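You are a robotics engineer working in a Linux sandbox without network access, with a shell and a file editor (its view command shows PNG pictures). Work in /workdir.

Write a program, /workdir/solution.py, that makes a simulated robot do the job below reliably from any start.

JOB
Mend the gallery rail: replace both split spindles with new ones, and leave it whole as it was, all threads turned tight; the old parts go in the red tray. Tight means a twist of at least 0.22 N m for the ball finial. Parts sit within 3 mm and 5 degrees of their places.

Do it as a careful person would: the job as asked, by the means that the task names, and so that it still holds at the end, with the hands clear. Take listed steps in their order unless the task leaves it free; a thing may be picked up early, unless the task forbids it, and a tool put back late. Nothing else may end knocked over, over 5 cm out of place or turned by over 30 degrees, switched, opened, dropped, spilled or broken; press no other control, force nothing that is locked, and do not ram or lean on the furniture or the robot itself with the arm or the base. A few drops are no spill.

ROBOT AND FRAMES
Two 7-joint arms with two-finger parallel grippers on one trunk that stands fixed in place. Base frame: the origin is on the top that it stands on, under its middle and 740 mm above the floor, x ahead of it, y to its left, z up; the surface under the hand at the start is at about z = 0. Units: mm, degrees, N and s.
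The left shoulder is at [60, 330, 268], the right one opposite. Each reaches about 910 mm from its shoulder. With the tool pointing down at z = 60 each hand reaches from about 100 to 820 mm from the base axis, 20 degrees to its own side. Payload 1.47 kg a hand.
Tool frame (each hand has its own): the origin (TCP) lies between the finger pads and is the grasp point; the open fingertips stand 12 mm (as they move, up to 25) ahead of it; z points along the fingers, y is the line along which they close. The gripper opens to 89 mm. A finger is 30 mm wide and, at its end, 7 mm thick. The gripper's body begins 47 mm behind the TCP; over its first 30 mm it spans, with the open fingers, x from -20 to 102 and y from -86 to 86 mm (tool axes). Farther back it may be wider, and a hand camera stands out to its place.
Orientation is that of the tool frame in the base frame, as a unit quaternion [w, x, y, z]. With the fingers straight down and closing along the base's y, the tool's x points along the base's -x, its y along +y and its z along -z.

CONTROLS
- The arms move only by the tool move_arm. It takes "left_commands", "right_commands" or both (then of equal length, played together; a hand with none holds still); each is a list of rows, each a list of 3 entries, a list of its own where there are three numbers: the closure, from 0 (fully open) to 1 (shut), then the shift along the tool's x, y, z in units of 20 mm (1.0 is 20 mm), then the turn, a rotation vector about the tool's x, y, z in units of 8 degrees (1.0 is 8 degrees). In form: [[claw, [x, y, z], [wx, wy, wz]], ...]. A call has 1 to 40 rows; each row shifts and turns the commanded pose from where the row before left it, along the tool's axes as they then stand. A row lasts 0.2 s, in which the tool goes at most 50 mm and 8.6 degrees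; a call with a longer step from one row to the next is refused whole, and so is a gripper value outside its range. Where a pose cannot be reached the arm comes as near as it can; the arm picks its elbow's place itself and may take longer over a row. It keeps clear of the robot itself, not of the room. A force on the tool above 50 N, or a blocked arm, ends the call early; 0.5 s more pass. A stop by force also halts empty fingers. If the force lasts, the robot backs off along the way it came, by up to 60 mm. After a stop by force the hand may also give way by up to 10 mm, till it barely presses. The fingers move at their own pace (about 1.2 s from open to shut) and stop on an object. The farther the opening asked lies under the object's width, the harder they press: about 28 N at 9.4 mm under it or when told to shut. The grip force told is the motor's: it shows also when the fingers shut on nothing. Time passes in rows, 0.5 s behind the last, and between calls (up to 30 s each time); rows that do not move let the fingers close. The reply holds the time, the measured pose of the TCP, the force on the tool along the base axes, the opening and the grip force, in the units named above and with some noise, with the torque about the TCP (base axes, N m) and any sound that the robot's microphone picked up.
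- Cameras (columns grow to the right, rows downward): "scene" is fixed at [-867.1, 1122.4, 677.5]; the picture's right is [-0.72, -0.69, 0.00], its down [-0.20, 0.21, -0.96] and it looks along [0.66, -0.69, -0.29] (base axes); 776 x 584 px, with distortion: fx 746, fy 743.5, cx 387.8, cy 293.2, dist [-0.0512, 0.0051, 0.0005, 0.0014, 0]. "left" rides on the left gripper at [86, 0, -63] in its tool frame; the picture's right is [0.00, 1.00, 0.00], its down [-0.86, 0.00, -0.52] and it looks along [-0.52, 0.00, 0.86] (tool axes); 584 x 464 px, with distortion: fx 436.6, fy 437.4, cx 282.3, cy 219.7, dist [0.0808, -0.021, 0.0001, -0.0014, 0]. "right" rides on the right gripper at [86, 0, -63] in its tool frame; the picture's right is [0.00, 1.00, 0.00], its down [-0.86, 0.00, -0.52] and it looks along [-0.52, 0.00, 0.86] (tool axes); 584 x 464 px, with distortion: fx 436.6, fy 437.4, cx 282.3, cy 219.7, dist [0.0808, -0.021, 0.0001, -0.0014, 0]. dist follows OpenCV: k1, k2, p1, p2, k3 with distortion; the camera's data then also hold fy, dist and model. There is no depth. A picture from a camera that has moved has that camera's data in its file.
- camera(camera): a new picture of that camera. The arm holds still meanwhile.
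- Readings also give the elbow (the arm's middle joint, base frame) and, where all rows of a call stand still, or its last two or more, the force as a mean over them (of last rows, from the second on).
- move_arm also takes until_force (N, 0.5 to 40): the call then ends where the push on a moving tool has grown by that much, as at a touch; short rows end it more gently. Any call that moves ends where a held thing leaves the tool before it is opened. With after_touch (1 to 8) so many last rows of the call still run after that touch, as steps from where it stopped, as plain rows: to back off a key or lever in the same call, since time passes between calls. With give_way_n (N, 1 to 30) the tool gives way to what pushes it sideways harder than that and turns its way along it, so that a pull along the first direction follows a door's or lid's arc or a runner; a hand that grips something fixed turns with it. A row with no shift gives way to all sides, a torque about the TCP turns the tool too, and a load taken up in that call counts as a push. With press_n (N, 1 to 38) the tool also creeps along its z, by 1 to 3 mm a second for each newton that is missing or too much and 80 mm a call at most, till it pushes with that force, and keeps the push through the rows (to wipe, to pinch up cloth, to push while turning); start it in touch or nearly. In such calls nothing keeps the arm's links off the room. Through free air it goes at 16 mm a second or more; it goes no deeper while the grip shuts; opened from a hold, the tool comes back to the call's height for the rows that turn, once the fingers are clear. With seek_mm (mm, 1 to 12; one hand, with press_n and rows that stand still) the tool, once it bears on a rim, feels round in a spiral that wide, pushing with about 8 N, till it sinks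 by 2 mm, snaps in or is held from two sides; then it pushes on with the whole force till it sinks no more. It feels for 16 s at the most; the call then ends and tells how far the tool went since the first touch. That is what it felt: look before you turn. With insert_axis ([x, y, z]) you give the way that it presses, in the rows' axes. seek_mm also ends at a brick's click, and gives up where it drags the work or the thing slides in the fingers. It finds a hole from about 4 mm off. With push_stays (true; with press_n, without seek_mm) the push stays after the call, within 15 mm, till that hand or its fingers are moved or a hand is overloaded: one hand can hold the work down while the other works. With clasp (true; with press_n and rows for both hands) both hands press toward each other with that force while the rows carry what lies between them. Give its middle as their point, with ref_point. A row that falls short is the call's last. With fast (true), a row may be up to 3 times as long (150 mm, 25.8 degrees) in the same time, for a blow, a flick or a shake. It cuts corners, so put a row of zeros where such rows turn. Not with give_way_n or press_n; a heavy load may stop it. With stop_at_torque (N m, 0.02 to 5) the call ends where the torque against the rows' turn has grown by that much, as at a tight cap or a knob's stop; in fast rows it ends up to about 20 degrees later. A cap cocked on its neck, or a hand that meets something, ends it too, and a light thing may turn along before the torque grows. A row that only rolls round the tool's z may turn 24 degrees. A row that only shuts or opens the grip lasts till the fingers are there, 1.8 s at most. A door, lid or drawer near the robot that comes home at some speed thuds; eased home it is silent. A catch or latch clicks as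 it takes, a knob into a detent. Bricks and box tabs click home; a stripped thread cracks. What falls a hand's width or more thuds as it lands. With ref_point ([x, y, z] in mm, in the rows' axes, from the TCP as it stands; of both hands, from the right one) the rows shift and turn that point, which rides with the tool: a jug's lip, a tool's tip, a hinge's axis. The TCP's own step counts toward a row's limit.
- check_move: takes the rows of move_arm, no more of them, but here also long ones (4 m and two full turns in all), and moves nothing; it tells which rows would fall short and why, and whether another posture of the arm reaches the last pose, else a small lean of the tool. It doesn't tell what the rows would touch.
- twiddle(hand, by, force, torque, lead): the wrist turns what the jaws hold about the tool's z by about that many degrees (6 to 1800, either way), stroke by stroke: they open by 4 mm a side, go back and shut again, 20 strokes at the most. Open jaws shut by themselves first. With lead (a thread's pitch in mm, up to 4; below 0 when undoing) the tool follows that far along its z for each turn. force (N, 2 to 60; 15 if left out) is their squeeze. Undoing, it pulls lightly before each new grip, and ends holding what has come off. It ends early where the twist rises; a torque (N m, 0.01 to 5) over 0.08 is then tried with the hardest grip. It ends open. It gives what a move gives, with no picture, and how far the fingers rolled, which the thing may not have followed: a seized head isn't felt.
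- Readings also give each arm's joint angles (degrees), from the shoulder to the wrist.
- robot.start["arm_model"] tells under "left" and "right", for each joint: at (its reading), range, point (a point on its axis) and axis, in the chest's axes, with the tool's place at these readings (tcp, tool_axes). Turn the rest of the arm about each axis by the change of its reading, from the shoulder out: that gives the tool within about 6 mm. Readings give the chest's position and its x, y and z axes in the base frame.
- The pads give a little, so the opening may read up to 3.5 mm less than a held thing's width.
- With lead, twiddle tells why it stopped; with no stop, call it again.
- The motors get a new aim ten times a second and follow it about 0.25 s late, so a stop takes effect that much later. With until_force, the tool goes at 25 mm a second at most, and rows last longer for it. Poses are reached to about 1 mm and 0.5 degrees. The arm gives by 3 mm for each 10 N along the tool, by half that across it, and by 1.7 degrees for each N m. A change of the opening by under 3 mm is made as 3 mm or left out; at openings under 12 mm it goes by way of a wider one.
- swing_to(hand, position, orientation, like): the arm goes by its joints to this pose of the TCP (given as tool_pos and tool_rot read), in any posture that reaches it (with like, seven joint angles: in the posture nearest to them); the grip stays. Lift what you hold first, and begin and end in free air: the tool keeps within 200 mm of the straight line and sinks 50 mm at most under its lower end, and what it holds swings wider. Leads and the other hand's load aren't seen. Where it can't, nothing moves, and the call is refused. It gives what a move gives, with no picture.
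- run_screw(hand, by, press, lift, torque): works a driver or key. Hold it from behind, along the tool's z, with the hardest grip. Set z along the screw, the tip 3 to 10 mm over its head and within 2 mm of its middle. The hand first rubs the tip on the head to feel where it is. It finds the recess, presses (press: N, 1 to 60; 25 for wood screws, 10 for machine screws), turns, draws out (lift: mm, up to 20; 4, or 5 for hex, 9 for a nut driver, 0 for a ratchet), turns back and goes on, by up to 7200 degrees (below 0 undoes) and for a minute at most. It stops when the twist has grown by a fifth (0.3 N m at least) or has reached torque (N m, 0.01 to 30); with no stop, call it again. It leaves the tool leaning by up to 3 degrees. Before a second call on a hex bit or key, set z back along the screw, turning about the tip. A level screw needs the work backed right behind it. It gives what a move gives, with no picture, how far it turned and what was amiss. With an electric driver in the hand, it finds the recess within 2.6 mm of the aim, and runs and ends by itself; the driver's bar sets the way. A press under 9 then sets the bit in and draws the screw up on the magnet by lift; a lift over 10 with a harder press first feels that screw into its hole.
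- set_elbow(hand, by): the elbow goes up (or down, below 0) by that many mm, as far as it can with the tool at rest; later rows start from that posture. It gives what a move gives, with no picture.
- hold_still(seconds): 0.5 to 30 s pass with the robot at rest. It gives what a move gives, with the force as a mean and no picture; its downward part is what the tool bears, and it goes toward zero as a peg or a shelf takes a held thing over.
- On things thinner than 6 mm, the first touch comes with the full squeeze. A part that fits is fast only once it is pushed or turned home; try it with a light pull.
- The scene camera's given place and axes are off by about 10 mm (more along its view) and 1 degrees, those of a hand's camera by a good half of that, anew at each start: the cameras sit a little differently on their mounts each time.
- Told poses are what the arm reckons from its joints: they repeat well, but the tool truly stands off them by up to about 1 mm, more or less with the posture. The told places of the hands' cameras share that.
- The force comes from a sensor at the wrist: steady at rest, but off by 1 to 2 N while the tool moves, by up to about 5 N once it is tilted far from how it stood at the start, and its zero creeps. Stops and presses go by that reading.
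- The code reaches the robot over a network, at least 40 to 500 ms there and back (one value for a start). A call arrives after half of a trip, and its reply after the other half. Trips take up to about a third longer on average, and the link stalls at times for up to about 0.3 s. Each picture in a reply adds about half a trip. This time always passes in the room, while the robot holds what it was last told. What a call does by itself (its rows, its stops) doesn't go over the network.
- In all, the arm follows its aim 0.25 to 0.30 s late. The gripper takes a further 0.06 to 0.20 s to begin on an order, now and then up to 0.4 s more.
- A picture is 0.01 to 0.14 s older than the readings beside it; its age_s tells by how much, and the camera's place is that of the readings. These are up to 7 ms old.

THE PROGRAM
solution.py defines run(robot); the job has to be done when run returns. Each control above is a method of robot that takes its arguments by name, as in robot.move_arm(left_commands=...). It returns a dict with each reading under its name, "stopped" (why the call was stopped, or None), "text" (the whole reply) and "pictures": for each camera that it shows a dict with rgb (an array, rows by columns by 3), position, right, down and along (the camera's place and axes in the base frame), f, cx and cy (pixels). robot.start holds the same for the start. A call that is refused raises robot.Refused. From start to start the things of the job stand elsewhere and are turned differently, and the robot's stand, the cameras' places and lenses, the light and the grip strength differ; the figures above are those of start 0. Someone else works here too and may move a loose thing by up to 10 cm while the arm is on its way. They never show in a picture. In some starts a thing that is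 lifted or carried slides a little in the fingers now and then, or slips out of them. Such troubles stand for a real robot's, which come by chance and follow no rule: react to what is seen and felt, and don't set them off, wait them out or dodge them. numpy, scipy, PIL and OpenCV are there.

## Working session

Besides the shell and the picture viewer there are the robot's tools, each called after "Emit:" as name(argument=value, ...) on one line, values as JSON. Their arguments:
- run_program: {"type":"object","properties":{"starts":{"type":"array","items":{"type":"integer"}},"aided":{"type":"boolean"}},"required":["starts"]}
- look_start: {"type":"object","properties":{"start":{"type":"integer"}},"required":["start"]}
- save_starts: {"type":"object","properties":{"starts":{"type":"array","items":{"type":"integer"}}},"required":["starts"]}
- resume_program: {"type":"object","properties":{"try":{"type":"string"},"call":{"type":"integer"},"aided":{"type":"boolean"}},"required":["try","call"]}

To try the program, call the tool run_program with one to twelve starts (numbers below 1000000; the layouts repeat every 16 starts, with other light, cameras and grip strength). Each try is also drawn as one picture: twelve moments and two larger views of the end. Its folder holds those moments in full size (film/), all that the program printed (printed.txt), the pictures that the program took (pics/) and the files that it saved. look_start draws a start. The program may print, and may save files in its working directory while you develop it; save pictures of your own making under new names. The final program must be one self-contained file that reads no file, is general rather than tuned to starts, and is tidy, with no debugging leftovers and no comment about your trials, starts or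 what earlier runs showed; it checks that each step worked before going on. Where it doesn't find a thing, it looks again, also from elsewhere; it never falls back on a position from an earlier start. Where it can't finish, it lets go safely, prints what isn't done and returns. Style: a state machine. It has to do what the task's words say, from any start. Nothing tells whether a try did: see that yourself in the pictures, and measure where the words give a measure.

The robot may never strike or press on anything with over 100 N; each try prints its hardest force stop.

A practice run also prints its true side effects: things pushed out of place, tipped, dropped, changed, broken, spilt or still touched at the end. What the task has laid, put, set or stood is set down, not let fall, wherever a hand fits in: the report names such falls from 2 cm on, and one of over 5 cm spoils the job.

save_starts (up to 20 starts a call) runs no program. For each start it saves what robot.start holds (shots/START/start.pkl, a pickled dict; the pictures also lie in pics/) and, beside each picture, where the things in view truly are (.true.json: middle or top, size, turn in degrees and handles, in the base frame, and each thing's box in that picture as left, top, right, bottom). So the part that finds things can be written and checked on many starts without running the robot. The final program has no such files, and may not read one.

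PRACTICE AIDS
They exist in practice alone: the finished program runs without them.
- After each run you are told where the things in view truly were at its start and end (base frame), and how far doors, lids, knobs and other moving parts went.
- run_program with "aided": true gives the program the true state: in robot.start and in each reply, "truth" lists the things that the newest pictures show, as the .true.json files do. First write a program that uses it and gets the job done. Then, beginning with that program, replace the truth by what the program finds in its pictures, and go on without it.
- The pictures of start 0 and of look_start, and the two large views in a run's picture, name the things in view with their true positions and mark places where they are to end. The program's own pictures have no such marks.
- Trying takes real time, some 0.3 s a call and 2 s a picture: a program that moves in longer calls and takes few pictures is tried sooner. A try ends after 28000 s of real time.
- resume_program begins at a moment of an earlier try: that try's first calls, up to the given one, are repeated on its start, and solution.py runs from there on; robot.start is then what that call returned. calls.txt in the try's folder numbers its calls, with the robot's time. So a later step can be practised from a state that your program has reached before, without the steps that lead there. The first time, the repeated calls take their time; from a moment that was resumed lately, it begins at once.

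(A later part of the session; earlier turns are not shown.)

View /workdir/view/rights.png

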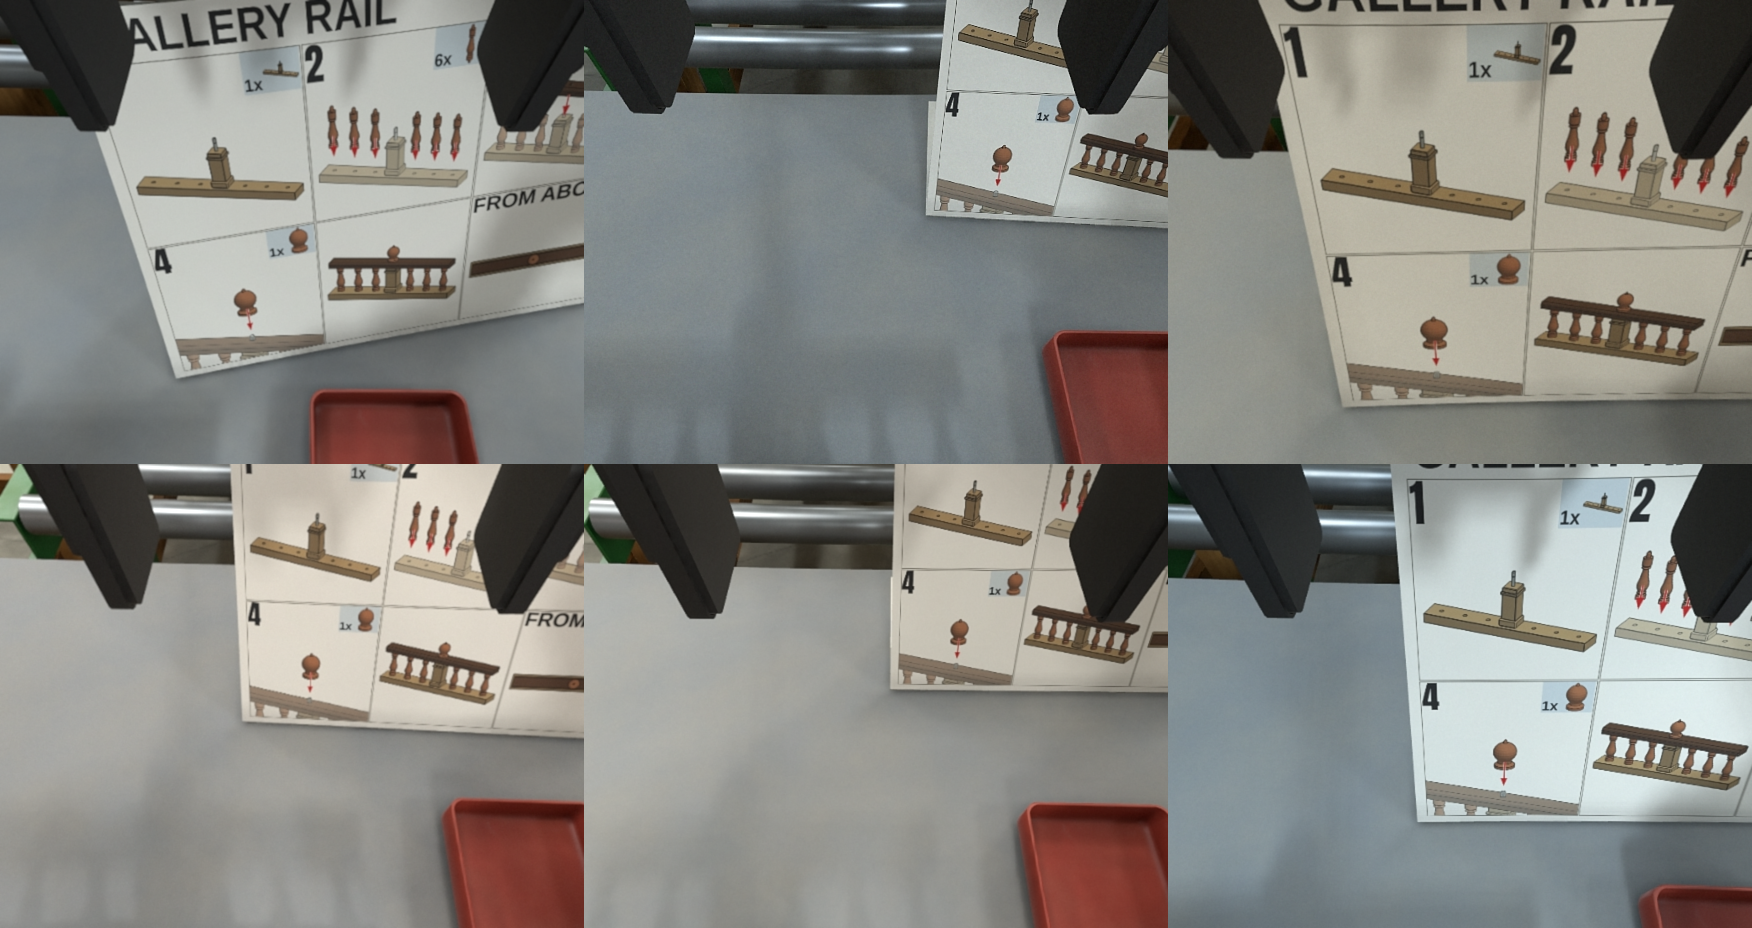

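```bash
mkdir -p /workdir/dev; cd /workdir; cat > dev/lib0.py <<'EOF'
import numpy as np, cv2, pickle, time
from scipy.spatial.transform import Rotation as Rot

def q2R(q): return Rot.from_quat([q[1],q[2],q[3],q[0]]).as_matrix()
def R2q(R):
    x,y,z,w=Rot.from_matrix(R).as_quat(); return [float(w),float(x),float(y),float(z)]
def down(yaw,pitch=0):
    """tool pointing down, tool x (camera side) at azimuth yaw; pitch tips the fingers away from the camera side"""
    a=np.radians(yaw)
    R=np.array([[np.cos(a),np.sin(a),0],[np.sin(a),-np.cos(a),0],[0,0,-1.]])
    return R@Rot.from_rotvec([0,-np.radians(pitch),0]).as_matrix()

class Arm:
    def __init__(s,robot,side):
        s.robot=robot; s.side=side; s.claw=0.; s.take(robot.start)
    def take(s,r):
        s.r=r; s.p=np.array(r[s.side+'_tool_pos'],float); s.R=q2R(r[s.side+'_tool_rot'])
        s.F=np.array(r[s.side+'_force']); s.T=np.array(r[s.side+'_ft_torque']); s.open=r[s.side+'_opening']; s.gf=r[s.side+'_grasp_force']
        s.q=r[s.side+'_joint angles']
        return r
    def rows(s,path,step=30,turn=8):
        p,R=s.p,s.R; rows=[]
        for p1,R1 in path:
            p1=np.array(p1,float)
            rv=Rot.from_matrix(R.T@R1).as_rotvec()
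            n=int(max(1,np.ceil(np.linalg.norm(p1-p)/step),np.ceil(np.degrees(np.linalg.norm(rv))/turn)))
            d=(p1-p)/n
            for i in range(n):
                Ri=R@Rot.from_rotvec(rv*i/n).as_matrix()
                rows.append([s.claw,(Ri.T@d/20).tolist(),(np.degrees(rv)/n/8).tolist()])
            p,R=p1,R1
        return rows
    def send(s,rows,**k):
        r=s.take(s.robot.move_arm(**{s.side+'_commands':rows},**k)); return r
    def go(s,p,R=None,step=30,still=0,**k):
        R=s.R if R is None else R
        rows=s.rows([(p,R)],step)+[[s.claw,[0,0,0],[0,0,0]]]*still
        for i in range(0,len(rows),40):
            r=s.send(rows[i:i+40],**k)
            if r['stopped']: break
        s.show('go %s'%np.round(p,1))
        return r
    def grip(s,mm):
        s.claw=float(np.clip(1-mm/89,0,1)); r=s.send([[s.claw,[0,0,0],[0,0,0]]]); s.show('grip %s'%mm); return r
    def show(s,tag=''):
        print(f"[{s.r['t']:.1f}] {s.side} {tag}: p={s.p} rv={np.round(np.degrees(Rot.from_matrix(s.R@down(0).T).as_rotvec()),1)} F={s.F} T={s.T} open={s.open} gf={s.gf} q={np.round(s.q).astype(int).tolist()} stop={s.r['stopped']} pics={list(s.r.get('pictures',{}))}")
    def look(s):
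        r=s.take(s.robot.camera(camera=s.side)) ; return r['pictures'][s.side]
EOF
cat > dev/e1.py <<'EOF'
def run(robot):
    L=Arm(robot,'left'); Rr=Arm(robot,'right')
    r=Rr.go([330,-250,380],down(180)); print(r['text']); print(r.keys())
    r=L.go([280,75,330],down(180))
    print(robot.check_move(left_commands=[[0,[0,0,0],[0,0,10]],[0,[0,0,0],[0,0,10]]])['text'])
    print(robot.check_move(left_commands=[[0,[0,0,0],[0,0,-10]],[0,[0,0,0],[0,0,-10]]])['text'])
    L.go([280,75,330],down(90))
    L.go([280,75,280],down(0))
    r=robot.camera(camera='left'); print(r['text'], r.keys())
    L.go([300,75,200],down(0,25))
    L.go([290,150,150],down(0,25))
    L.go([290,20,150],down(0,25))
    L.go([290,20,260],down(0,0))
    L.go([300,370,220],down(0,0))
EOF
cat dev/lib0.py dev/e1.py > solution.py
```

```text
(no output)
```

Emit:
run_program(starts=[2], aided=true)

```text
start 2: the program ran to its end; ended at 14 s after 12 calls; force stops 0; side effects: none; picture: runs/002_start2/film.png
truly, at the start (base frame, mm): turned spindle middle [205.0, 240.0, 67.0], turned -90.0 degrees; turned spindle middle [242.0, 403.0, 65.0], turned -90.0 degrees; turned spindle middle [205.0, 130.0, 67.0], turned -90.0 degrees; turned spindle middle [242.0, 347.0, 65.0], turned -90.0 degrees; turned spindle middle [205.0, -35.0, 67.0], turned -90.0 degrees; turned spindle middle [205.0, -90.0, 67.0], turned -90.0 degrees; handrail middle [205.0, 75.0, 122.0], turned -90.0 degrees; ball finial middle [205.0, 75.0, 157.0], turned -90.0 degrees; split spindle middle [205.0, 185.0, 67.0], turned -90.0 degrees; split spindle middle [205.0, 20.0, 67.0], turned -90.0 degrees; scrap tray top [275.0, -245.0, 4.0], turned -90.0 degrees; gallery rail base middle [205.0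, 75.0, 72.0], turned -90.0 degrees; red tray middle [275.0, -245.0, 20.0], turned -90.0 degrees
truly, at the end (base frame, mm): turned spindle middle [205.0, 240.0, 67.0], turned -90.0 degrees; turned spindle middle [242.0, 403.0, 65.0], turned -90.0 degrees; turned spindle middle [205.0, 130.0, 67.0], turned -90.0 degrees; turned spindle middle [242.0, 347.0, 65.0], turned -90.0 degrees; turned spindle middle [205.0, -35.0, 67.0], turned -90.0 degrees; turned spindle middle [205.0, -90.0, 67.0], turned -90.0 degrees; handrail middle [205.0, 75.0, 122.0], turned -90.0 degrees; ball finial middle [205.0, 75.0, 157.0], turned -90.0 degrees; split spindle middle [205.0, 185.0, 67.0], turned -90.0 degrees; split spindle middle [205.0, 20.0, 67.0], turned -90.0 degrees; scrap tray top [275.0, -245.0, 4.0], turned -90.0 degrees; gallery rail base middle [205.0, 75.0, 72.0], turned -90.0 degrees; red tray middle [275.0, -245.0, 20.0], turned -90.0 degrees; rail leaflet middle [602.0, -294.0, 133.0], turned -94.0 degrees
ight_ft_torque: [-0.05, -0.05, 0.0]
right_opening: 88.8
right_grasp_force: 0.1
right_joint angles: [20.6, -36.8, -2.7, 124.1, -1.4, 92.6, -161.6]
right_elbow: [-64.1, -379.0, 534.0]
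right joints allow a turn about the tool's z of: [360.0, -100.0]
chest position: [0.0, 0.1, 268.0]
chest axes: [[1.0, 0.0, 0.0], [0.0, 1.0, 0.0], [0.0, 0.0, 1.0]]
dict_keys(['stopped', 'text', 't', 'left_tool_pos', 'left_tool_rot', 'left_force', 'left_ft_torque', 'left_opening', 'left_grasp_force', 'left_joint angles', 'left_elbow', 'right_tool_pos', 'right_tool_rot', 'right_force', 'right_ft_torque', 'right_opening', 'right_grasp_force', 'right_joint angles', 'right_elbow', "right joints allow a turn about the tool's z of", 'chest position', 'chest axes', 'truth', 'pictures'])
[4.3] left go [280  75 330]: p=[279.4  75.2 330.7] rv=[  -0.     0.2 -179.9] F=[-0.1  0.4  0.2] T=[-0.06 -0.03  0.01] open=88.8 gf=0.0 q=[71, -29, -16, 126, -8, 82, -122] stop=None pics=[]
left hand would fall short: row 2 (row 2: joint 1, 7 at its end (1 is at the shoulder); short by 2.0 mm and 42.0 degrees; another posture of the arm reaches the last pose)
every row is in reach
[7.6] left go [280  75 330]: p=[280.5  74.9 328.8] rv=[-0.3  0.1 90. ] F=[ 0.1  0.2 -0.4] T=[-0.02  0.02 -0.01] open=88.8 gf=0.0 q=[135, -62, -48, 122, -43, 104, -175] stop=None pics=[]
[9.2] left go [280  75 280]: p=[278.3  75.7 313.4] rv=[-0.2  0.4 61.6] F=[ 0.  -0.2 -0.1] T=[0.04 0.01 0.  ] open=88.8 gf=0.1 q=[175, -100, -32, 119, -64, 143, -176] stop=None pics=[]
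taken dict_keys(['stopped', 'text', 'taken', 'truth', 'pictures'])
[10.3] left go [300  75 200]: p=[277.7  76.5 312.5] rv=[-0.2  0.4 61.6] F=[ 0.1 -0.1  0. ] T=[0.02 0.01 0.01] open=88.8 gf=0.0 q=[175, -100, -33, 120, -64, 143, -175] stop=None pics=[]
[11.1] left go [290 150 150]: p=[276.8  77.4 311.4] rv=[ 0.2  0.4 61.1] F=[0. 0. 0.] T=[0.02 0.   0.01] open=88.8 gf=0.0 q=[175, -100, -33, 120, -63, 143, -176] stop=None pics=[]
[12.0] left go [290  20 150]: p=[275.5  77.9 309.8] rv=[ 0.2  0.8 61.1] F=[0.4 0.  0.2] T=[0.02 0.05 0.02] open=88.8 gf=0.0 q=[175, -100, -33, 120, -63, 143, -175] stop=None pics=[]
[12.9] left go [290  20 260]: p=[274.5  78.5 310.1] rv=[ 0.1  1.  61.1] F=[0.4 0.  0.3] T=[0.01 0.06 0.01] open=88.8 gf=0.0 q=[175, -100, -33, 120, -63, 143, -175] stop=None pics=[]
[13.7] left go [300 370 220]: p=[273.9  83.5 308.1] rv=[ 0.2  0.8 60.3] F=[ 0.  -0.2 -0.2] T=[0.04 0.   0.  ] open=88.8 gf=0.1 q=[175, -101, -32, 121, -62, 144, -175] stop=None pics=[]
```

```bash
cd /workdir; head -30 runs/002_start2/printed.txt; cat runs/002_start2/calls.txt; ls runs/002_start2 runs/002_start2/pics
sed -i "s/r=s.take(s.robot.camera(camera=s.side)) ; return/r=s.robot.camera(camera=s.side); return/" dev/lib0.py
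cat > dev/e1.py <<'EOF'
def run(robot):
    L=Arm(robot,'left'); Rr=Arm(robot,'right')
    r=Rr.go([330,-250,380],down(180))
    r=L.go([280,75,330],down(180))
    L.go([280,75,330],down(270))
    L.go([280,75,280],down(0)); L.look()
    L.go([300,75,200],down(0,25)); L.look()
    L.go([290,150,150],down(0,25)); L.look()
    L.go([290,20,150],down(0,25)); L.look()
    L.go([290,20,260],down(0,0)); L.look()
    L.go([300,370,220],down(0,0)); L.look()
EOF
cat dev/lib0.py dev/e1.py > solution.py
```

```text
[2.2] right go [ 330 -250  380]: p=[ 330.  -249.7  380.2] rv=[  0.2  -0.4 180. ] F=[-0.3  0.3  0. ] T=[-0.05 -0.05  0.  ] open=88.8 gf=0.1 q=[21, -37, -3, 124, -1, 93, -162] stop=None pics=[]
t: 2.2
left_tool_pos: [301.8, 250.0, 391.2]
left_tool_rot: [0.0, -0.001, 1.0, 0.0]
left_force: [0.1, 0.0, 0.3]
left_ft_torque: [0.0, 0.01, 0.0]
left_opening: 88.8
left_grasp_force: 0.1
left_joint angles: [64.1, -48.3, -24.2, 123.8, -18.2, 101.3, -136.2]
left_elbow: [-2.0, 508.1, 499.1]
right_tool_pos: [330.0, -249.7, 380.2]
right_tool_rot: [-0.001, 0.0, 1.0, 0.002]
right_force: [-0.3, 0.3, 0.0]
right_ft_torque: [-0.05, -0.05, 0.0]
right_opening: 88.8
right_grasp_force: 0.1
right_joint angles: [20.6, -36.8, -2.7, 124.1, -1.4, 92.6, -161.6]
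right_elbow: [-64.1, -379.0, 534.0]
right joints allow a turn about the tool's z of: [360.0, -100.0]
chest position: [0.0, 0.1, 268.0]
chest axes: [[1.0, 0.0, 0.0], [0.0, 1.0, 0.0], [0.0, 0.0, 1.0]]
dict_keys(['stopped', 'text', 't', 'left_tool_pos', 'left_tool_rot', 'left_force', 'left_ft_torque', 'left_opening', 'left_grasp_force', 'left_joint angles', 'left_elbow', 'right_tool_pos', 'right_tool_rot', 'right_force', 'right_ft_torque', 'right_opening', 'right_grasp_force', 'right_joint angles', 'right_elbow', "right joints allow a turn about the tool's z of", 'chest position', 'chest axes', 'truth', 'pictures'])
[4.3] left go [280  75 330]: p=[279.4  75.2 330.7] rv=[  -0.     0.2 -179.9] F=[-0.1  0.4  0.2] T=[-0.06 -0.03  0.01] open=88.8 gf=0.0 q=[71, -29, -16, 126, -8, 82, -122] stop=None pics=[]
left hand would fall short: row 2 (row 2: joint 1, 7 at its end (1 is at the shoulder); short by 2.0 mm and 42.0 degrees; another posture of the arm reaches the last pose)
every row is in reach
[7.6] left go [280  75 330]: p=[280.5  74.9 328.8] rv=[-0.3  0.1 90. ] F=[ 0.1  0.2 -0.4] T=[-0.02  0.02 -0.01] open=88.8 gf=0.0 q=[135, -62, -48, 122, -43, 104, -175] stop=None pics=[]
[9.2] left go [280  75 280]: p=[278.3  75.7 313.4] rv=[-0.2  0.4 61.6] F=[ 0.  -0.2 -0.1] T=[0.04 0.01 0.  ] open=88.8 gf=0.1 q=[175, -100, -32, 119, -64, 143, -176] stop=None pics=[]
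taken dict_keys(['stopped', 'text', 'taken', 'truth', 'pictures'])
[10.3] left go [300  75 200]: p=[277.7  76.5 312.5] rv=[-0.2  0.4 61.6] F=[ 0.1 -0.1  0. ] T=[0.02 0.01 0.01] open=88.8 gf=0.0 q=[175, -100, -33, 120, -64, 143, -175] stop=None pics=[]
[11.1] left go [290 150 150]: p=[276.8  77.4 311.4] rv=[ 0.2  0.4 61.1] F=[0. 0. 0.] T=[0.02 0.   0.01] open=88.8 gf=0.0 q=[175, -100, -33, 120, -63, 143, -176] stop=None pics=[]
1 2.2 s move_arm
2 4.3 s move_arm
3 4.4 s check_move
4 4.5 s check_move
5 7.6 s move_arm
6 9.2 s move_arm
7 9.3 s camera
8 10.3 s move_arm
9 11.1 s move_arm
10 12.0 s move_arm
11 12.9 s move_arm
12 13.7 s move_arm
runs/002_start2:
calls.txt
film
film.png
pics
printed.txt
solution.py

runs/002_start2/pics:
000_left.json
000_left.png
000_right.json
000_right.png
000_scene.json
000_scene.png
008_left.json
008_left.png
```

Emit:
run_program(starts=[2], aided=true)

```text
start 2: the program ran to its end; ended at 21 s after 15 calls; force stops 0; side effects: none; picture: runs/003_start2/film.png
truly, at the start (base frame, mm): turned spindle middle [205.0, 240.0, 67.0], turned -90.0 degrees; turned spindle middle [242.0, 403.0, 65.0], turned -90.0 degrees; turned spindle middle [205.0, 130.0, 67.0], turned -90.0 degrees; turned spindle middle [242.0, 347.0, 65.0], turned -90.0 degrees; turned spindle middle [205.0, -35.0, 67.0], turned -90.0 degrees; turned spindle middle [205.0, -90.0, 67.0], turned -90.0 degrees; handrail middle [205.0, 75.0, 122.0], turned -90.0 degrees; ball finial middle [205.0, 75.0, 157.0], turned -90.0 degrees; split spindle middle [205.0, 185.0, 67.0], turned -90.0 degrees; split spindle middle [205.0, 20.0, 67.0], turned -90.0 degrees; scrap tray top [275.0, -245.0, 4.0], turned -90.0 degrees; gallery rail base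 middle [205.0, 75.0, 72.0], turned -90.0 degrees; red tray middle [275.0, -245.0, 20.0], turned -90.0 degrees
truly, at the end (base frame, mm): turned spindle middle [205.0, 240.0, 67.0], turned -90.0 degrees; turned spindle middle [242.0, 403.0, 65.0], turned -90.0 degrees; turned spindle middle [205.0, 130.0, 67.0], turned -90.0 degrees; turned spindle middle [242.0, 347.0, 65.0], turned -90.0 degrees; turned spindle middle [205.0, -35.0, 67.0], turned -90.0 degrees; turned spindle middle [205.0, -90.0, 67.0], turned -90.0 degrees; handrail middle [205.0, 75.0, 122.0], turned -90.0 degrees; ball finial middle [205.0, 75.0, 157.0], turned -90.0 degrees; split spindle middle [205.0, 185.0, 67.0], turned -90.0 degrees; split spindle middle [205.0, 20.0, 67.0], turned -90.0 degrees; scrap tray top [275.0, -245.0, 4.0], turned -90.0 degrees; gallery rail base middle [205.0, 75.0, 72.0], turned -90.0 degrees; red tray middle [275.0, -245.0, 20.0], turned -90.0 degrees; rail leaflet middle [602.0, -294.0, 133.0], turned -94.0 degrees
[2.2] right go [ 330 -250  380]: p=[ 330.  -249.7  380.2] rv=[  0.2  -0.4 180. ] F=[-0.3  0.3  0. ] T=[-0.05 -0.05  0.  ] open=88.8 gf=0.1 q=[21, -37, -3, 124, -1, 93, -162] stop=None pics=[]
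[4.3] left go [280  75 330]: p=[279.4  75.2 330.7] rv=[  -0.     0.2 -179.9] F=[-0.1  0.4  0.2] T=[-0.06 -0.03  0.01] open=88.8 gf=0.0 q=[71, -29, -16, 126, -8, 82, -122] stop=None pics=[]
[7.3] left go [280  75 330]: p=[280.4  75.2 329.4] rv=[  0.    0.  -89.8] F=[-0.1  0.   0.3] T=[ 0.01  0.   -0.01] open=88.8 gf=0.0 q=[52, -28, -3, 126, -1, 81, -40] stop=None pics=[]
[10.4] left go [280  75 280]: p=[280.7  75.  279.9] rv=[ 0.   0.2 -0.3] F=[ 0.2 -0.1  0.2] T=[ 0.02  0.03 -0.01] open=88.8 gf=0.1 q=[35, -28, 11, 134, 6, 74, 43] stop=None pics=[]
[12.2] left go [300  75 200]: p=[300.   74.  200.1] rv=[-0.2 24.7  0. ] F=[0.8 0.2 0.1] T=[-0.05  0.12  0.  ] open=88.8 gf=0.1 q=[33, -6, 4, 127, 15, 79, 31] stop=None pics=[]
[13.8] left go [290 150 150]: p=[289.8 150.5 150.3] rv=[ 0.1 25.1  0. ] F=[0.9 0.2 0. ] T=[-0.05  0.12  0.  ] open=88.8 gf=0.1 q=[29, -10, 0, 141, 12, 72, 23] stop=None pics=[]
[15.8] left go [290  20 150]: p=[289.7  19.9 150.1] rv=[ 0.2 25.1  0. ] F=[1.2 0.4 0.1] T=[-0.08  0.17  0.02] open=88.8 gf=0.0 q=[36, 4, 8, 126, 18, 70, 35] stop=None pics=[]
[17.4] left go [290  20 260]: p=[289.9  21.2 259.6] rv=[-0.3 -0.2  0.1] F=[ 0.1 -0.2  0.1] T=[ 0.02  0.02 -0.01] open=88.8 gf=0.1 q=[38, -18, 14, 130, 5, 68, 49] stop=None pics=[]
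[20.6] left go [300 370 220]: p=[300.3 370.3 220.1] rv=[-0.1  0.   0. ] F=[-0.3 -0.3  0.2] T=[ 0.05 -0.04  0.  ] open=88.8 gf=0.0 q=[19, -52, -23, 156, -19, 75, 10] stop=None pics=[]
```

```bash
cd /workdir; ls runs/003_start2/pics; cat > dev/mont.py <<'EOF'
import sys,cv2,numpy as np
out=sys.argv[1]; cols=int(sys.argv[2]); sc=float(sys.argv[3]); fs=sys.argv[4:]
ims=[cv2.imread(f) for f in fs]
h=max(i.shape[0] for i in ims); w=max(i.shape[1] for i in ims)
ims=[cv2.copyMakeBorder(i,0,h-i.shape[0],0,w-i.shape[1],0) for i in ims]
ims=[cv2.resize(i,None,fx=sc,fy=sc,interpolation=cv2.INTER_CUBIC if sc>1 else cv2.INTER_AREA) for i in ims]
for i,f in zip(ims,fs): cv2.putText(i,'/'.join(f.split('/')[-3::2]),(4,14),0,0.45,(0,255,255),1)
while len(ims)%cols: ims.append(np.zeros_like(ims[0]))
cv2.imwrite(out,np.vstack([np.hstack(ims[i:i+cols]) for i in range(0,len(ims),cols)]))
EOF
python3 dev/mont.py view/m.png 3 1 $(ls runs/003_start2/pics/*left.png | tail -6)
```

```text
000_left.json
000_left.png
000_right.json
000_right.png
000_scene.json
000_scene.png
006_left.json
006_left.png
008_left.json
008_left.png
011_left.json
011_left.png
013_left.json
013_left.png
015_left.json
015_left.png
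018_left.json
018_left.png
```

View /workdir/view/m.png

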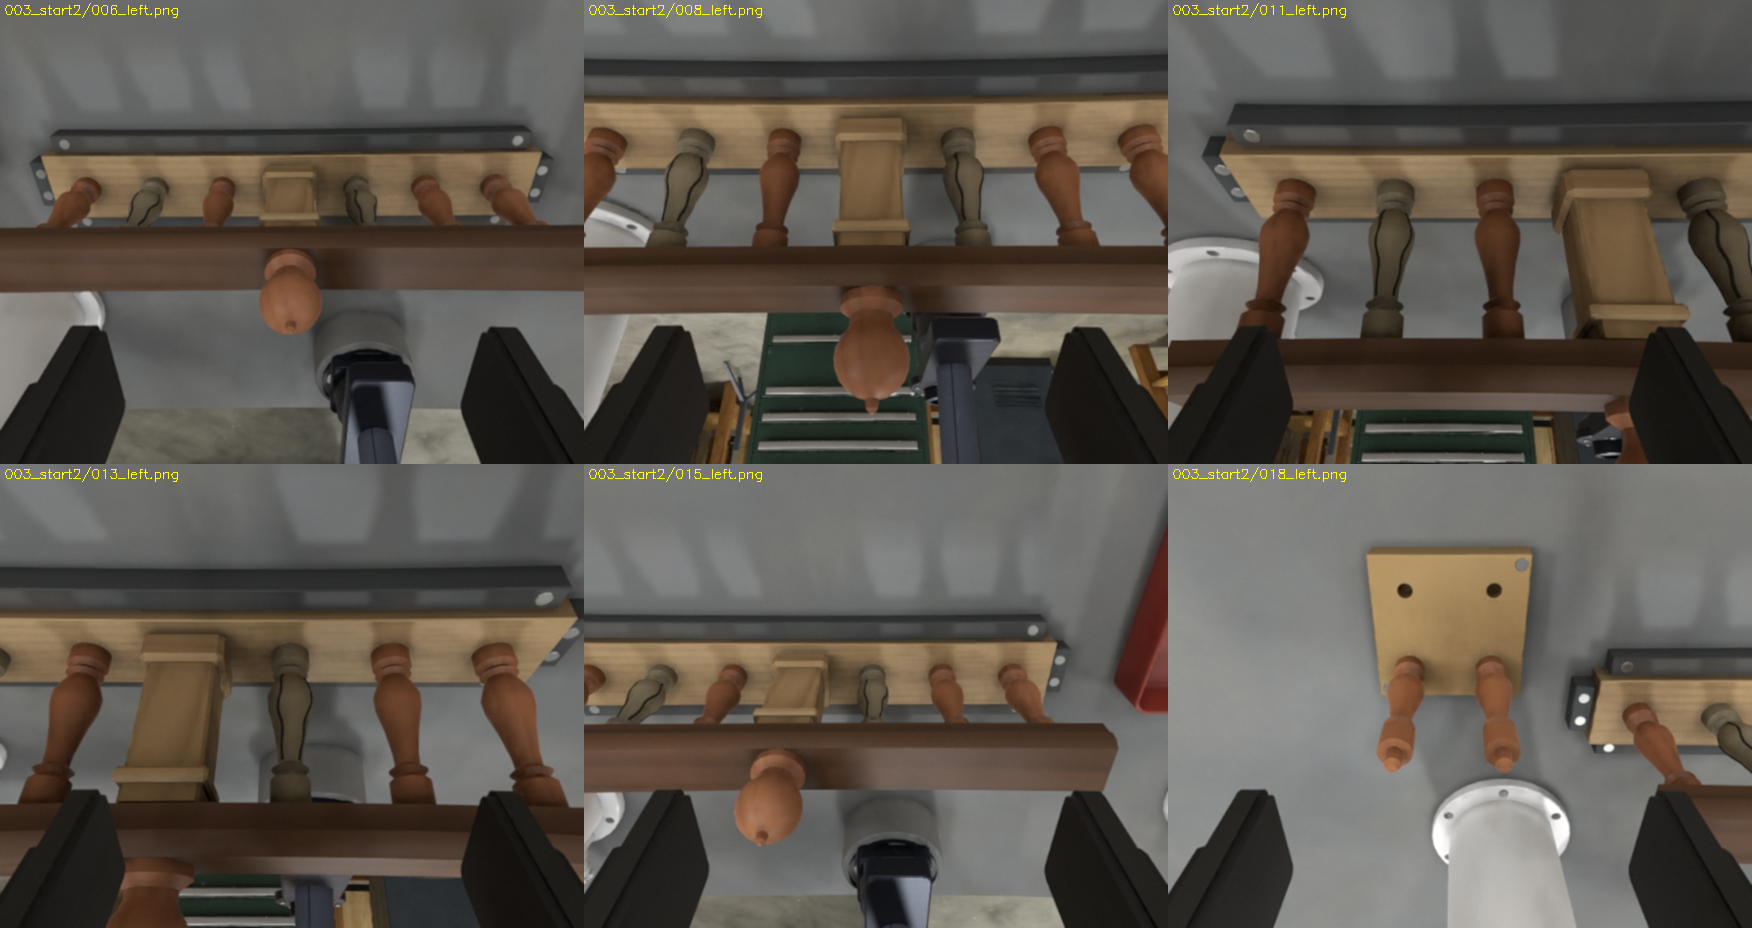

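```bash
cd /workdir; cat >> dev/lib0.py <<'EOF'
def truth(r,*names):
    for t in r.get('truth',[]):
        if any(n in t['name'] for n in names): print('    truth',t['name'],t.get('centre'),t.get('yaw'),t.get('tilt'),t.get('foot_top_z'))
def short(r):
    return ' | '.join(l for l in r['text'].split('\n') if not l.startswith(('left_','right_','chest','t:')))
EOF
cat > dev/e2.py <<'EOF'
def run(robot):
    L=Arm(robot,'left'); Rr=Arm(robot,'right')
    r=Rr.go([330,-250,380],down(180))
    r=L.go([280,75,330],down(180))
    L.go([280,75,330],down(270))
    L.go([205,75,230],down(0)); L.look()
    L.go([205,75,163],down(0),step=10); L.look()
    L.grip(0); L.take(robot.hold_still(seconds=0.5)); L.show('held'); L.look()
    for i in range(6):
        r=L.take(robot.twiddle(hand='left',by=-360,force=30,lead=-1.5)); L.show('tw'); print(short(r))
        truth(robot.camera(camera='left'),'finial')
EOF
cat dev/lib0.py dev/e2.py > solution.py
```

```text
(no output)
```

Emit:
run_program(starts=[2], aided=true)

```text
start 2: the program ran to its end; ended at 250 s after 22 calls; force stops 0; side effects: gallery finial is still touched; picture: runs/004_start2/film.png
truly, at the start (base frame, mm): turned spindle middle [205.0, 240.0, 67.0], turned -90.0 degrees; turned spindle middle [242.0, 403.0, 65.0], turned -90.0 degrees; turned spindle middle [205.0, 130.0, 67.0], turned -90.0 degrees; turned spindle middle [242.0, 347.0, 65.0], turned -90.0 degrees; turned spindle middle [205.0, -35.0, 67.0], turned -90.0 degrees; turned spindle middle [205.0, -90.0, 67.0], turned -90.0 degrees; handrail middle [205.0, 75.0, 122.0], turned -90.0 degrees; ball finial middle [205.0, 75.0, 157.0], turned -90.0 degrees; split spindle middle [205.0, 185.0, 67.0], turned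 -90.0 degrees; split spindle middle [205.0, 20.0, 67.0], turned -90.0 degrees; scrap tray top [275.0, -245.0, 4.0], turned -90.0 degrees; gallery rail base middle [205.0, 75.0, 72.0], turned -90.0 degrees; red tray middle [275.0, -245.0, 20.0], turned -90.0 degrees
truly, at the end (base frame, mm): turned spindle middle [205.0, 240.0, 67.0], turned -90.0 degrees; turned spindle middle [242.0, 403.0, 65.0], turned -90.0 degrees; turned spindle middle [205.0, 130.0, 67.0], turned -90.0 degrees; turned spindle middle [242.0, 347.0, 65.0], turned -90.0 degrees; turned spindle middle [204.0, -35.0, 67.0], turned -90.0 degrees; turned spindle middle [204.0, -90.0, 67.0], turned -90.0 degrees; handrail middle [205.0, 75.0, 122.0], turned -90.0 degrees; ball finial middle [204.0, 75.0, 169.0], turned -88.0 degrees; split spindle middle [205.0, 185.0, 67.0], turned -90.0 degrees; split spindle middle [205.0, 20.0, 67.0], turned -90.0 degrees; scrap tray top [275.0, -245.0, 4.0], turned -90.0 degrees; gallery rail base middle [205.0, 75.0, 72.0], turned -90.0 degrees; red tray middle [275.0, -245.0, 20.0], turned -90.0 degrees; rail leaflet middle [602.0, -294.0, 133.0], turned -94.0 degrees
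-0.2  0. ] T=[ 0.03 -0.01 -0.01] open=88.8 gf=0.1 q=[53, -28, -3, 126, -1, 81, -40] stop=None pics=[]
[10.6] left go [205  75 230]: p=[205.5  75.1 229.2] rv=[ 0.1 -0.1  0. ] F=[0.1 0.  0. ] T=[-0.01  0.02 -0.01] open=88.8 gf=0.1 q=[38, -38, 19, 148, 12, 69, 49] stop=None pics=[]
[13.1] left go [205  75 163]: p=[204.6  74.6 163.6] rv=[ 0.1 -0.1 -0.1] F=[ 0.1 -0.1  0.4] T=[ 0.01  0.02 -0.01] open=88.8 gf=0.0 q=[38, -33, 22, 156, 14, 56, 48] stop=None pics=[]
[15.3] left grip 0: p=[204.7  74.8 163.3] rv=[-0.1  0.1 -0.2] F=[-0.2  0.   0.5] T=[-0.02 -0.01  0.01] open=33.3 gf=28.2 q=[38, -33, 22, 156, 14, 56, 48] stop=None pics=[]
[16.4] left held: p=[204.7  74.8 163.3] rv=[-0.1  0.1 -0.2] F=[-0.1  0.   0.4] T=[-0.04 -0.01  0.  ] open=33.3 gf=28.0 q=[38, -33, 22, 156, 14, 56, 48] stop=None pics=[]
[54.6] left tw: p=[205.4  75.3 164.3] rv=[-0.7  0.2  0.1] F=[0.2 0.  0. ] T=[ 0.    0.03 -0.01] open=48.7 gf=0.0 q=[33, -35, 27, 156, 19, 57, 45] stop=None pics=[]
fingers rolled: -360.0 | strokes: 4
    truth ball finial [204.0, 75.0, 158.0] -90.0 0 [133.0, 183.0]
[93.2] left tw: p=[205.7  75.6 165.8] rv=[-1.6  0.   0.3] F=[ 0.   0.3 -0.1] T=[-0.03  0.01 -0.01] open=48.7 gf=0.1 q=[31, -37, 28, 157, 21, 57, 43] stop=None pics=[]
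fingers rolled: -360.0 | strokes: 4
    truth ball finial [205.0, 75.0, 159.0] -90.0 0 [134.0, 184.0]
[132.4] left tw: p=[205.   75.9 167.2] rv=[-1.4 -0.1  0.8] F=[0.2 0.2 0.1] T=[-0.02  0.03  0.  ] open=48.7 gf=0.1 q=[28, -38, 31, 156, 23, 58, 42] stop=None pics=[]
fingers rolled: -360.0 | strokes: 4
    truth ball finial [205.0, 75.0, 161.0] -89.0 0 [136.0, 186.0]
[171.9] left tw: p=[204.8  76.  168.3] rv=[-1.1 -0.2  0.9] F=[ 0.2 -0.2  0. ] T=[0.05 0.03 0.  ] open=48.7 gf=0.0 q=[26, -39, 33, 156, 24, 59, 41] stop=None pics=[]
fingers rolled: -360.0 | strokes: 4
    truth ball finial [204.0, 75.0, 162.0] -89.0 0 [137.0, 187.0]
[211.5] left tw: p=[205.2  75.7 169.2] rv=[-1.1 -0.3  1. ] F=[0. 0. 0.] T=[0.02 0.01 0.  ] open=48.7 gf=0.1 q=[26, -39, 33, 156, 24, 59, 41] stop=None pics=[]
fingers rolled: -360.0 | strokes: 4
    truth ball finial [204.0, 75.0, 163.0] -88.0 0 [138.0, 188.0]
[250.1] left tw: p=[204.6  75.6 175.5] rv=[-1.1 -0.2  0.8] F=[-0.2 -0.2 -0.4] T=[ 0.05 -0.02  0.  ] open=33.3 gf=27.8 q=[26, -39, 32, 155, 24, 60, 41] stop=it has come off its thread and is still held pics=[]
fingers rolled: -360.0 | strokes: 4 | stopped: it has come off its thread and is still held
    truth ball finial [204.0, 75.0, 169.0] -88.0 1 [144.0, 194.0]
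```

```bash
cd /workdir; tail -4 runs/004_start2/calls.txt; cat > dev/e3.py <<'EOF'
def run(robot):
    L=Arm(robot,'left'); Rr=Arm(robot,'right'); L.claw=1.
    L.go([204.6,75.6,215],down(0),step=10); L.look()
    L.go([330,230,215],down(0))
    L.go([330,230,45],down(0))
    L.go([330,230,25],down(0),step=2,until_force=3); L.look()
    L.grip(60)
    L.go([330,230,120],down(0)); truth(robot.camera(camera='left'),'finial')
    L.go([250,120,230],down(0))
    L.go([215,75,170],down(0)); L.look()
    L.grip(70)
    L.go([205,75,170],down(0))
    L.go([205,75,170],down(-90))
    L.go([205,75,133],down(-90),step=5); L.look()
    L.grip(0); L.take(robot.hold_still(seconds=0.5)); L.show('held'); L.look()
    for z in [135,138,141,145,150,160]:
        L.go([205,75,z],down(-90),step=2,still=3)
    truth(robot.camera(camera='left'),'handrail','spindle')
    L.go([205,75,260],down(-90),step=10,still=3); L.look()
    Rr.go([330,-150,200],down(180))
    Rr.go([330,-150,200],down(270))
    Rr.go([330,-150,200],down(0))
    Rr.go([300,-70,160],down(0,25)); Rr.look()
    Rr.go([330,-70,130],down(0,55)); Rr.look()
EOF
cat dev/lib0.py dev/e3.py > solution.py
```

```text
19 211.5 s twiddle
20 211.6 s camera
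21 250.1 s twiddle
22 250.2 s camera
```

Emit:
resume_program(try="004_start2", call=21, aided=true)

```text
start 2: the program ran to its end; ended at 299 s after 36 calls; force stops 0; side effects: gallery top is still touched; picture: runs/005_start2/film.png
truly, at the start (base frame, mm): turned spindle middle [205.0, 240.0, 67.0], turned -90.0 degrees; turned spindle middle [242.0, 403.0, 65.0], turned -90.0 degrees; turned spindle middle [205.0, 130.0, 67.0], turned -90.0 degrees; turned spindle middle [242.0, 347.0, 65.0], turned -90.0 degrees; turned spindle middle [205.0, -35.0, 67.0], turned -90.0 degrees; turned spindle middle [205.0, -90.0, 67.0], turned -90.0 degrees; handrail middle [205.0, 75.0, 122.0], turned -90.0 degrees; ball finial middle [205.0, 75.0, 157.0], turned -90.0 degrees; split spindle middle [205.0, 185.0, 67.0], turned -90.0 degrees; split spindle middle [205.0, 20.0, 67.0], turned -90.0 degrees; scrap tray top [275.0, -245.0, 4.0], turned -90.0 degrees; gallery rail base middle [205.0, 75.0, 72.0], turned -90.0 degrees; red tray middle [275.0, -245.0, 20.0], turned -90.0 degrees
truly, at the end (base frame, mm): turned spindle middle [205.0, 240.0, 67.0], turned -90.0 degrees; turned spindle middle [242.0, 403.0, 65.0], turned -90.0 degrees; turned spindle middle [205.0, 130.0, 67.0], turned -90.0 degrees; turned spindle middle [242.0, 347.0, 65.0], turned -90.0 degrees; turned spindle middle [204.0, -35.0, 67.0], turned -90.0 degrees; turned spindle middle [204.0, -90.0, 67.0], turned -90.0 degrees; handrail middle [204.0, 75.0, 249.0], turned -91.0 degrees; ball finial middle [330.0, 229.0, 25.0], turned -89.0 degrees; split spindle middle [205.0, 185.0, 67.0], turned -90.0 degrees; split spindle middle [205.0, 20.0, 67.0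], turned -90.0 degrees; scrap tray top [275.0, -245.0, 4.0], turned -90.0 degrees; red tray middle [275.0, -245.0, 20.0], turned -90.0 degrees; gallery rail base middle [205.0, 75.0, 72.0], turned -90.0 degrees; rail leaflet middle [602.0, -294.0, 133.0], turned -94.0 degrees
o [205  75 141]: p=[204.6  74.4 141.3] rv=[ -0.5   0.1 -89.8] F=[ 0.2  0.4 -1.7] T=[-0.05  0.03 -0.01] open=38.9 gf=27.6 q=[46, -29, 15, 159, 10, 50, -37] stop=None pics=[]
[281.9] left go [205  75 145]: p=[204.6  74.7 145.5] rv=[ -0.    0.1 -90.3] F=[-0.3  0.4 -2.1] T=[-0.05 -0.05  0.  ] open=38.9 gf=26.8 q=[46, -30, 15, 158, 9, 51, -37] stop=None pics=[]
[283.7] left go [205  75 150]: p=[205.5  75.4 150. ] rv=[  0.1   0.1 -89.8] F=[-0.1  0.1 -1.8] T=[ 0.   -0.03 -0.01] open=38.9 gf=27.1 q=[46, -30, 15, 158, 9, 52, -37] stop=None pics=[]
[286.1] left go [205  75 160]: p=[204.7  74.9 160. ] rv=[  0.1   0.1 -89.8] F=[-0.4  0.1 -1.8] T=[ 0.   -0.07  0.  ] open=38.9 gf=27.3 q=[46, -32, 14, 157, 9, 54, -37] stop=None pics=[]
    truth turned spindle [205.0, 240.0, 67.0] -90.0 0 [10.0, 123.0]
    truth turned spindle [242.0, 403.0, 65.0] -90.0 0 [8.0, 121.0]
    truth turned spindle [205.0, 130.0, 67.0] -90.0 0 [10.0, 123.0]
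    truth turned spindle [242.0, 347.0, 65.0] -90.0 0 [8.0, 121.0]
    truth turned spindle [204.0, -35.0, 67.0] -90.0 0 [10.0, 123.0]
    truth turned spindle [204.0, -90.0, 67.0] -90.0 0 [10.0, 123.0]
    truth handrail [204.0, 75.0, 149.0] -90.0 0 [139.0, 159.0]
    truth split spindle [205.0, 185.0, 67.0] -90.0 0 [10.0, 123.0]
    truth split spindle [205.0, 20.0, 67.0] -90.0 0 [10.0, 123.0]
[289.8] left go [205  75 260]: p=[204.6  75.1 260.3] rv=[ -0.   -0.  -90.3] F=[ 0.1  0.1 -1.9] T=[-0.02  0.02  0.  ] open=38.9 gf=27.3 q=[46, -38, 12, 144, 8, 73, -37] stop=None pics=[]
[292.2] right go [ 330 -150  200]: p=[ 330.1 -149.9  199.7] rv=[  0.2   0.  180. ] F=[-0.2  0.5  0. ] T=[-0.09 -0.04  0.01] open=88.8 gf=0.0 q=[26, -27, 7, 147, 4, 60, -149] stop=None pics=[]
[295.4] right go [ 330 -150  200]: p=[ 329.8 -149.8  199.5] rv=[  0.1  -0.1 -90.2] F=[-0.3  0.4  0.3] T=[-0.07 -0.05 -0.01] open=88.8 gf=0.0 q=[132, -97, -55, 139, -67, 118, -175] stop=None pics=[]
[296.5] right go [ 330 -150  200]: p=[ 329.6 -149.4  200.7] rv=[  0.    0.  -81.8] F=[-0.2  0.2 -0.1] T=[-0.04 -0.03  0.  ] open=88.8 gf=0.1 q=[149, -116, -44, 137, -74, 139, -176] stop=None pics=[]
[297.3] right go [300 -70 160]: p=[ 328.6 -148.5  200.7] rv=[ -0.1  -0.1 -81.8] F=[-0.6  0.2 -0.1] T=[-0.05 -0.1   0.  ] open=88.8 gf=0.0 q=[149, -116, -44, 137, -74, 139, -175] stop=None pics=[]
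[298.3] right go [330 -70 130]: p=[ 328.  -147.9  201.9] rv=[  0.   -0.1 -81.2] F=[-0.4  0.5  0.1] T=[-0.08 -0.07  0.  ] open=88.8 gf=0.0 q=[150, -116, -44, 137, -74, 139, -176] stop=None pics=[]
```

```bash
cd /workdir; head -22 runs/005_start2/printed.txt | cut -c1-200; python3 dev/mont.py view/m.png 3 1 runs/004_start2/pics/$(ls runs/004_start2/pics | grep left.png | sed -n 3p) $(ls runs/005_start2/pics/*left.png | tail -8)
```

```text
[251.5] left go [204.6  75.6 215. ]: p=[204.8  75.9 215.3] rv=[-0.1  0.2  0.2] F=[-0.1  0.1 -0.3] T=[ 0.   -0.01  0.  ] open=33.3 gf=27.6 q=[25, -41, 30, 150, 21, 69, 41] stop=None pics=[]
[253.8] left go [330 230 215]: p=[330.5 230.2 215.4] rv=[ 0.  -0.1  0.1] F=[-0.2 -0.1  0. ] T=[ 0.03 -0.03  0.01] open=33.3 gf=28.2 q=[11, -37, 8, 151, 5, 65, 16] stop=None pics=[]
[255.7] left go [330 230  45]: p=[329.9 230.   44.9] rv=[ 0.  -0.1 -0.2] F=[-0.1  0.4 -0.4] T=[-0.05 -0.04 -0.02] open=33.3 gf=27.6 q=[10, -12, 11, 166, 5, 26, 17] stop=None pics=[]
[258.1] left go [330 230  25]: p=[330.  229.9  31.4] rv=[ 0.   0.  -0.3] F=[-0.3  0.3  0.2] T=[-0.04 -0.06  0.  ] open=33.3 gf=28.0 q=[10, -8, 11, 166, 4, 22, 17] stop=stopped in row 9 (left hand): th
[259.5] left grip 60: p=[330.  229.9  31.3] rv=[0.  0.  0.1] F=[0.  0.1 0.1] T=[-0.01  0.   -0.01] open=59.6 gf=0.0 q=[10, -8, 11, 166, 4, 22, 18] stop=None pics=[]
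[260.8] left go [330 230 120]: p=[329.4 229.5 120.4] rv=[ 0.  -0.2  0.1] F=[-0.2  0.   0.2] T=[ 0.02 -0.04  0.01] open=59.6 gf=0.1 q=[12, -28, 10, 162, 6, 45, 16] stop=None pics=[]
    truth ball finial [330.0, 229.0, 25.0] -89.0 0 [0.0, 50.0]
[262.8] left go [250 120 230]: p=[250.  121.2 229.3] rv=[ 0.2  0.2 -0.3] F=[ 0.  -0.1 -0.3] T=[ 0.02 -0.01  0.  ] open=59.6 gf=0.0 q=[22, -41, 21, 149, 14, 71, 33] stop=None pics=[]
[264.1] left go [215  75 170]: p=[214.9  74.6 170.1] rv=[ 0.1  0.1 -0.2] F=[-0.1  0.2 -0.2] T=[-0.02 -0.02 -0.01] open=59.6 gf=0.1 q=[26, -35, 31, 154, 20, 59, 41] stop=None pics=[]
[265.5] left grip 70: p=[215.1  74.7 170.4] rv=[-0.1  0.1  0. ] F=[-0.2  0.1  0. ] T=[-0.01 -0.04  0.  ] open=69.7 gf=0.0 q=[26, -35, 31, 154, 21, 59, 41] stop=None pics=[]
[266.4] left go [205  75 170]: p=[205.7  74.8 170.4] rv=[-0.1  0.  -0.1] F=[0.  0.2 0.1] T=[ 0.    0.   -0.02] open=69.7 gf=0.0 q=[27, -37, 32, 155, 22, 59, 42] stop=None pics=[]
[269.4] left go [205  75 170]: p=[204.8  75.1 170. ] rv=[  0.1   0.1 -89.8] F=[-0.1  0.4  0. ] T=[-0.05 -0.03  0.  ] open=69.7 gf=0.2 q=[46, -33, 14, 156, 9, 57, -37] stop=None pics=[]
[271.7] left go [205  75 133]: p=[205.1  75.2 133.2] rv=[  0.    0.1 -89.8] F=[0.  0.3 0. ] T=[-0.03 -0.01  0.  ] open=69.7 gf=0.0 q=[46, -28, 15, 159, 10, 49, -37] stop=None pics=[]
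[274.1] left grip 0: p=[205.1  75.2 133.4] rv=[  0.1   0.1 -89.8] F=[-0.2  0.2 -0.1] T=[-0.03 -0.02  0.  ] open=38.9 gf=27.4 q=[46, -28, 15, 159, 10, 49, -37] stop=None pics=[]
[275.2] left held: p=[205.1  75.2 133.4] rv=[  0.1   0.1 -89.8] F=[-0.4  0.3  0.4] T=[-0.03 -0.06  0.01] open=38.9 gf=27.4 q=[46, -28, 15, 159, 10, 49, -37] stop=None pics=[]
[276.8] left go [205  75 135]: p=[204.8  75.1 134.9] rv=[  0.1  -0.  -90.3] F=[ 0.   0.4 -1.8] T=[-0.06  0.    0.  ] open=38.9 gf=26.8 q=[46, -28, 15, 159, 9, 49, -37] stop=None pics=[]
[278.5] left go [205  75 138]: p=[205.   75.6 137.2] rv=[  0.   -0.5 -89.8] F=[ 0.   0.  -1.8] T=[ 0.01 -0.01  0.  ] open=38.9 gf=27.8 q=[46, -29, 15, 160, 10, 49, -37] stop=None pics=[]
[280.2] left go [205  75 141]: p=[204.6  74.4 141.3] rv=[ -0.5   0.1 -89.8] F=[ 0.2  0.4 -1.7] T=[-0.05  0.03 -0.01] open=38.9 gf=27.6 q=[46, -29, 15, 159, 10, 50, -37] stop=None pics=[]
[281.9] left go [205  75 145]: p=[204.6  74.7 145.5] rv=[ -0.    0.1 -90.3] F=[-0.3  0.4 -2.1] T=[-0.05 -0.05  0.  ] open=38.9 gf=26.8 q=[46, -30, 15, 158, 9, 51, -37] stop=None pics=[]
[283.7] left go [205  75 150]: p=[205.5  75.4 150. ] rv=[  0.1   0.1 -89.8] F=[-0.1  0.1 -1.8] T=[ 0.   -0.03 -0.01] open=38.9 gf=27.1 q=[46, -30, 15, 158, 9, 52, -37] stop=None pics=[]
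[286.1] left go [205  75 160]: p=[204.7  74.9 160. ] rv=[  0.1   0.1 -89.8] F=[-0.4  0.1 -1.8] T=[ 0.   -0.07  0.  ] open=38.9 gf=27.3 q=[46, -32, 14, 157, 9, 54, -37] stop=None pics=[]
    truth turned spindle [205.0, 240.0, 67.0] -90.0 0 [10.0, 123.0]
```

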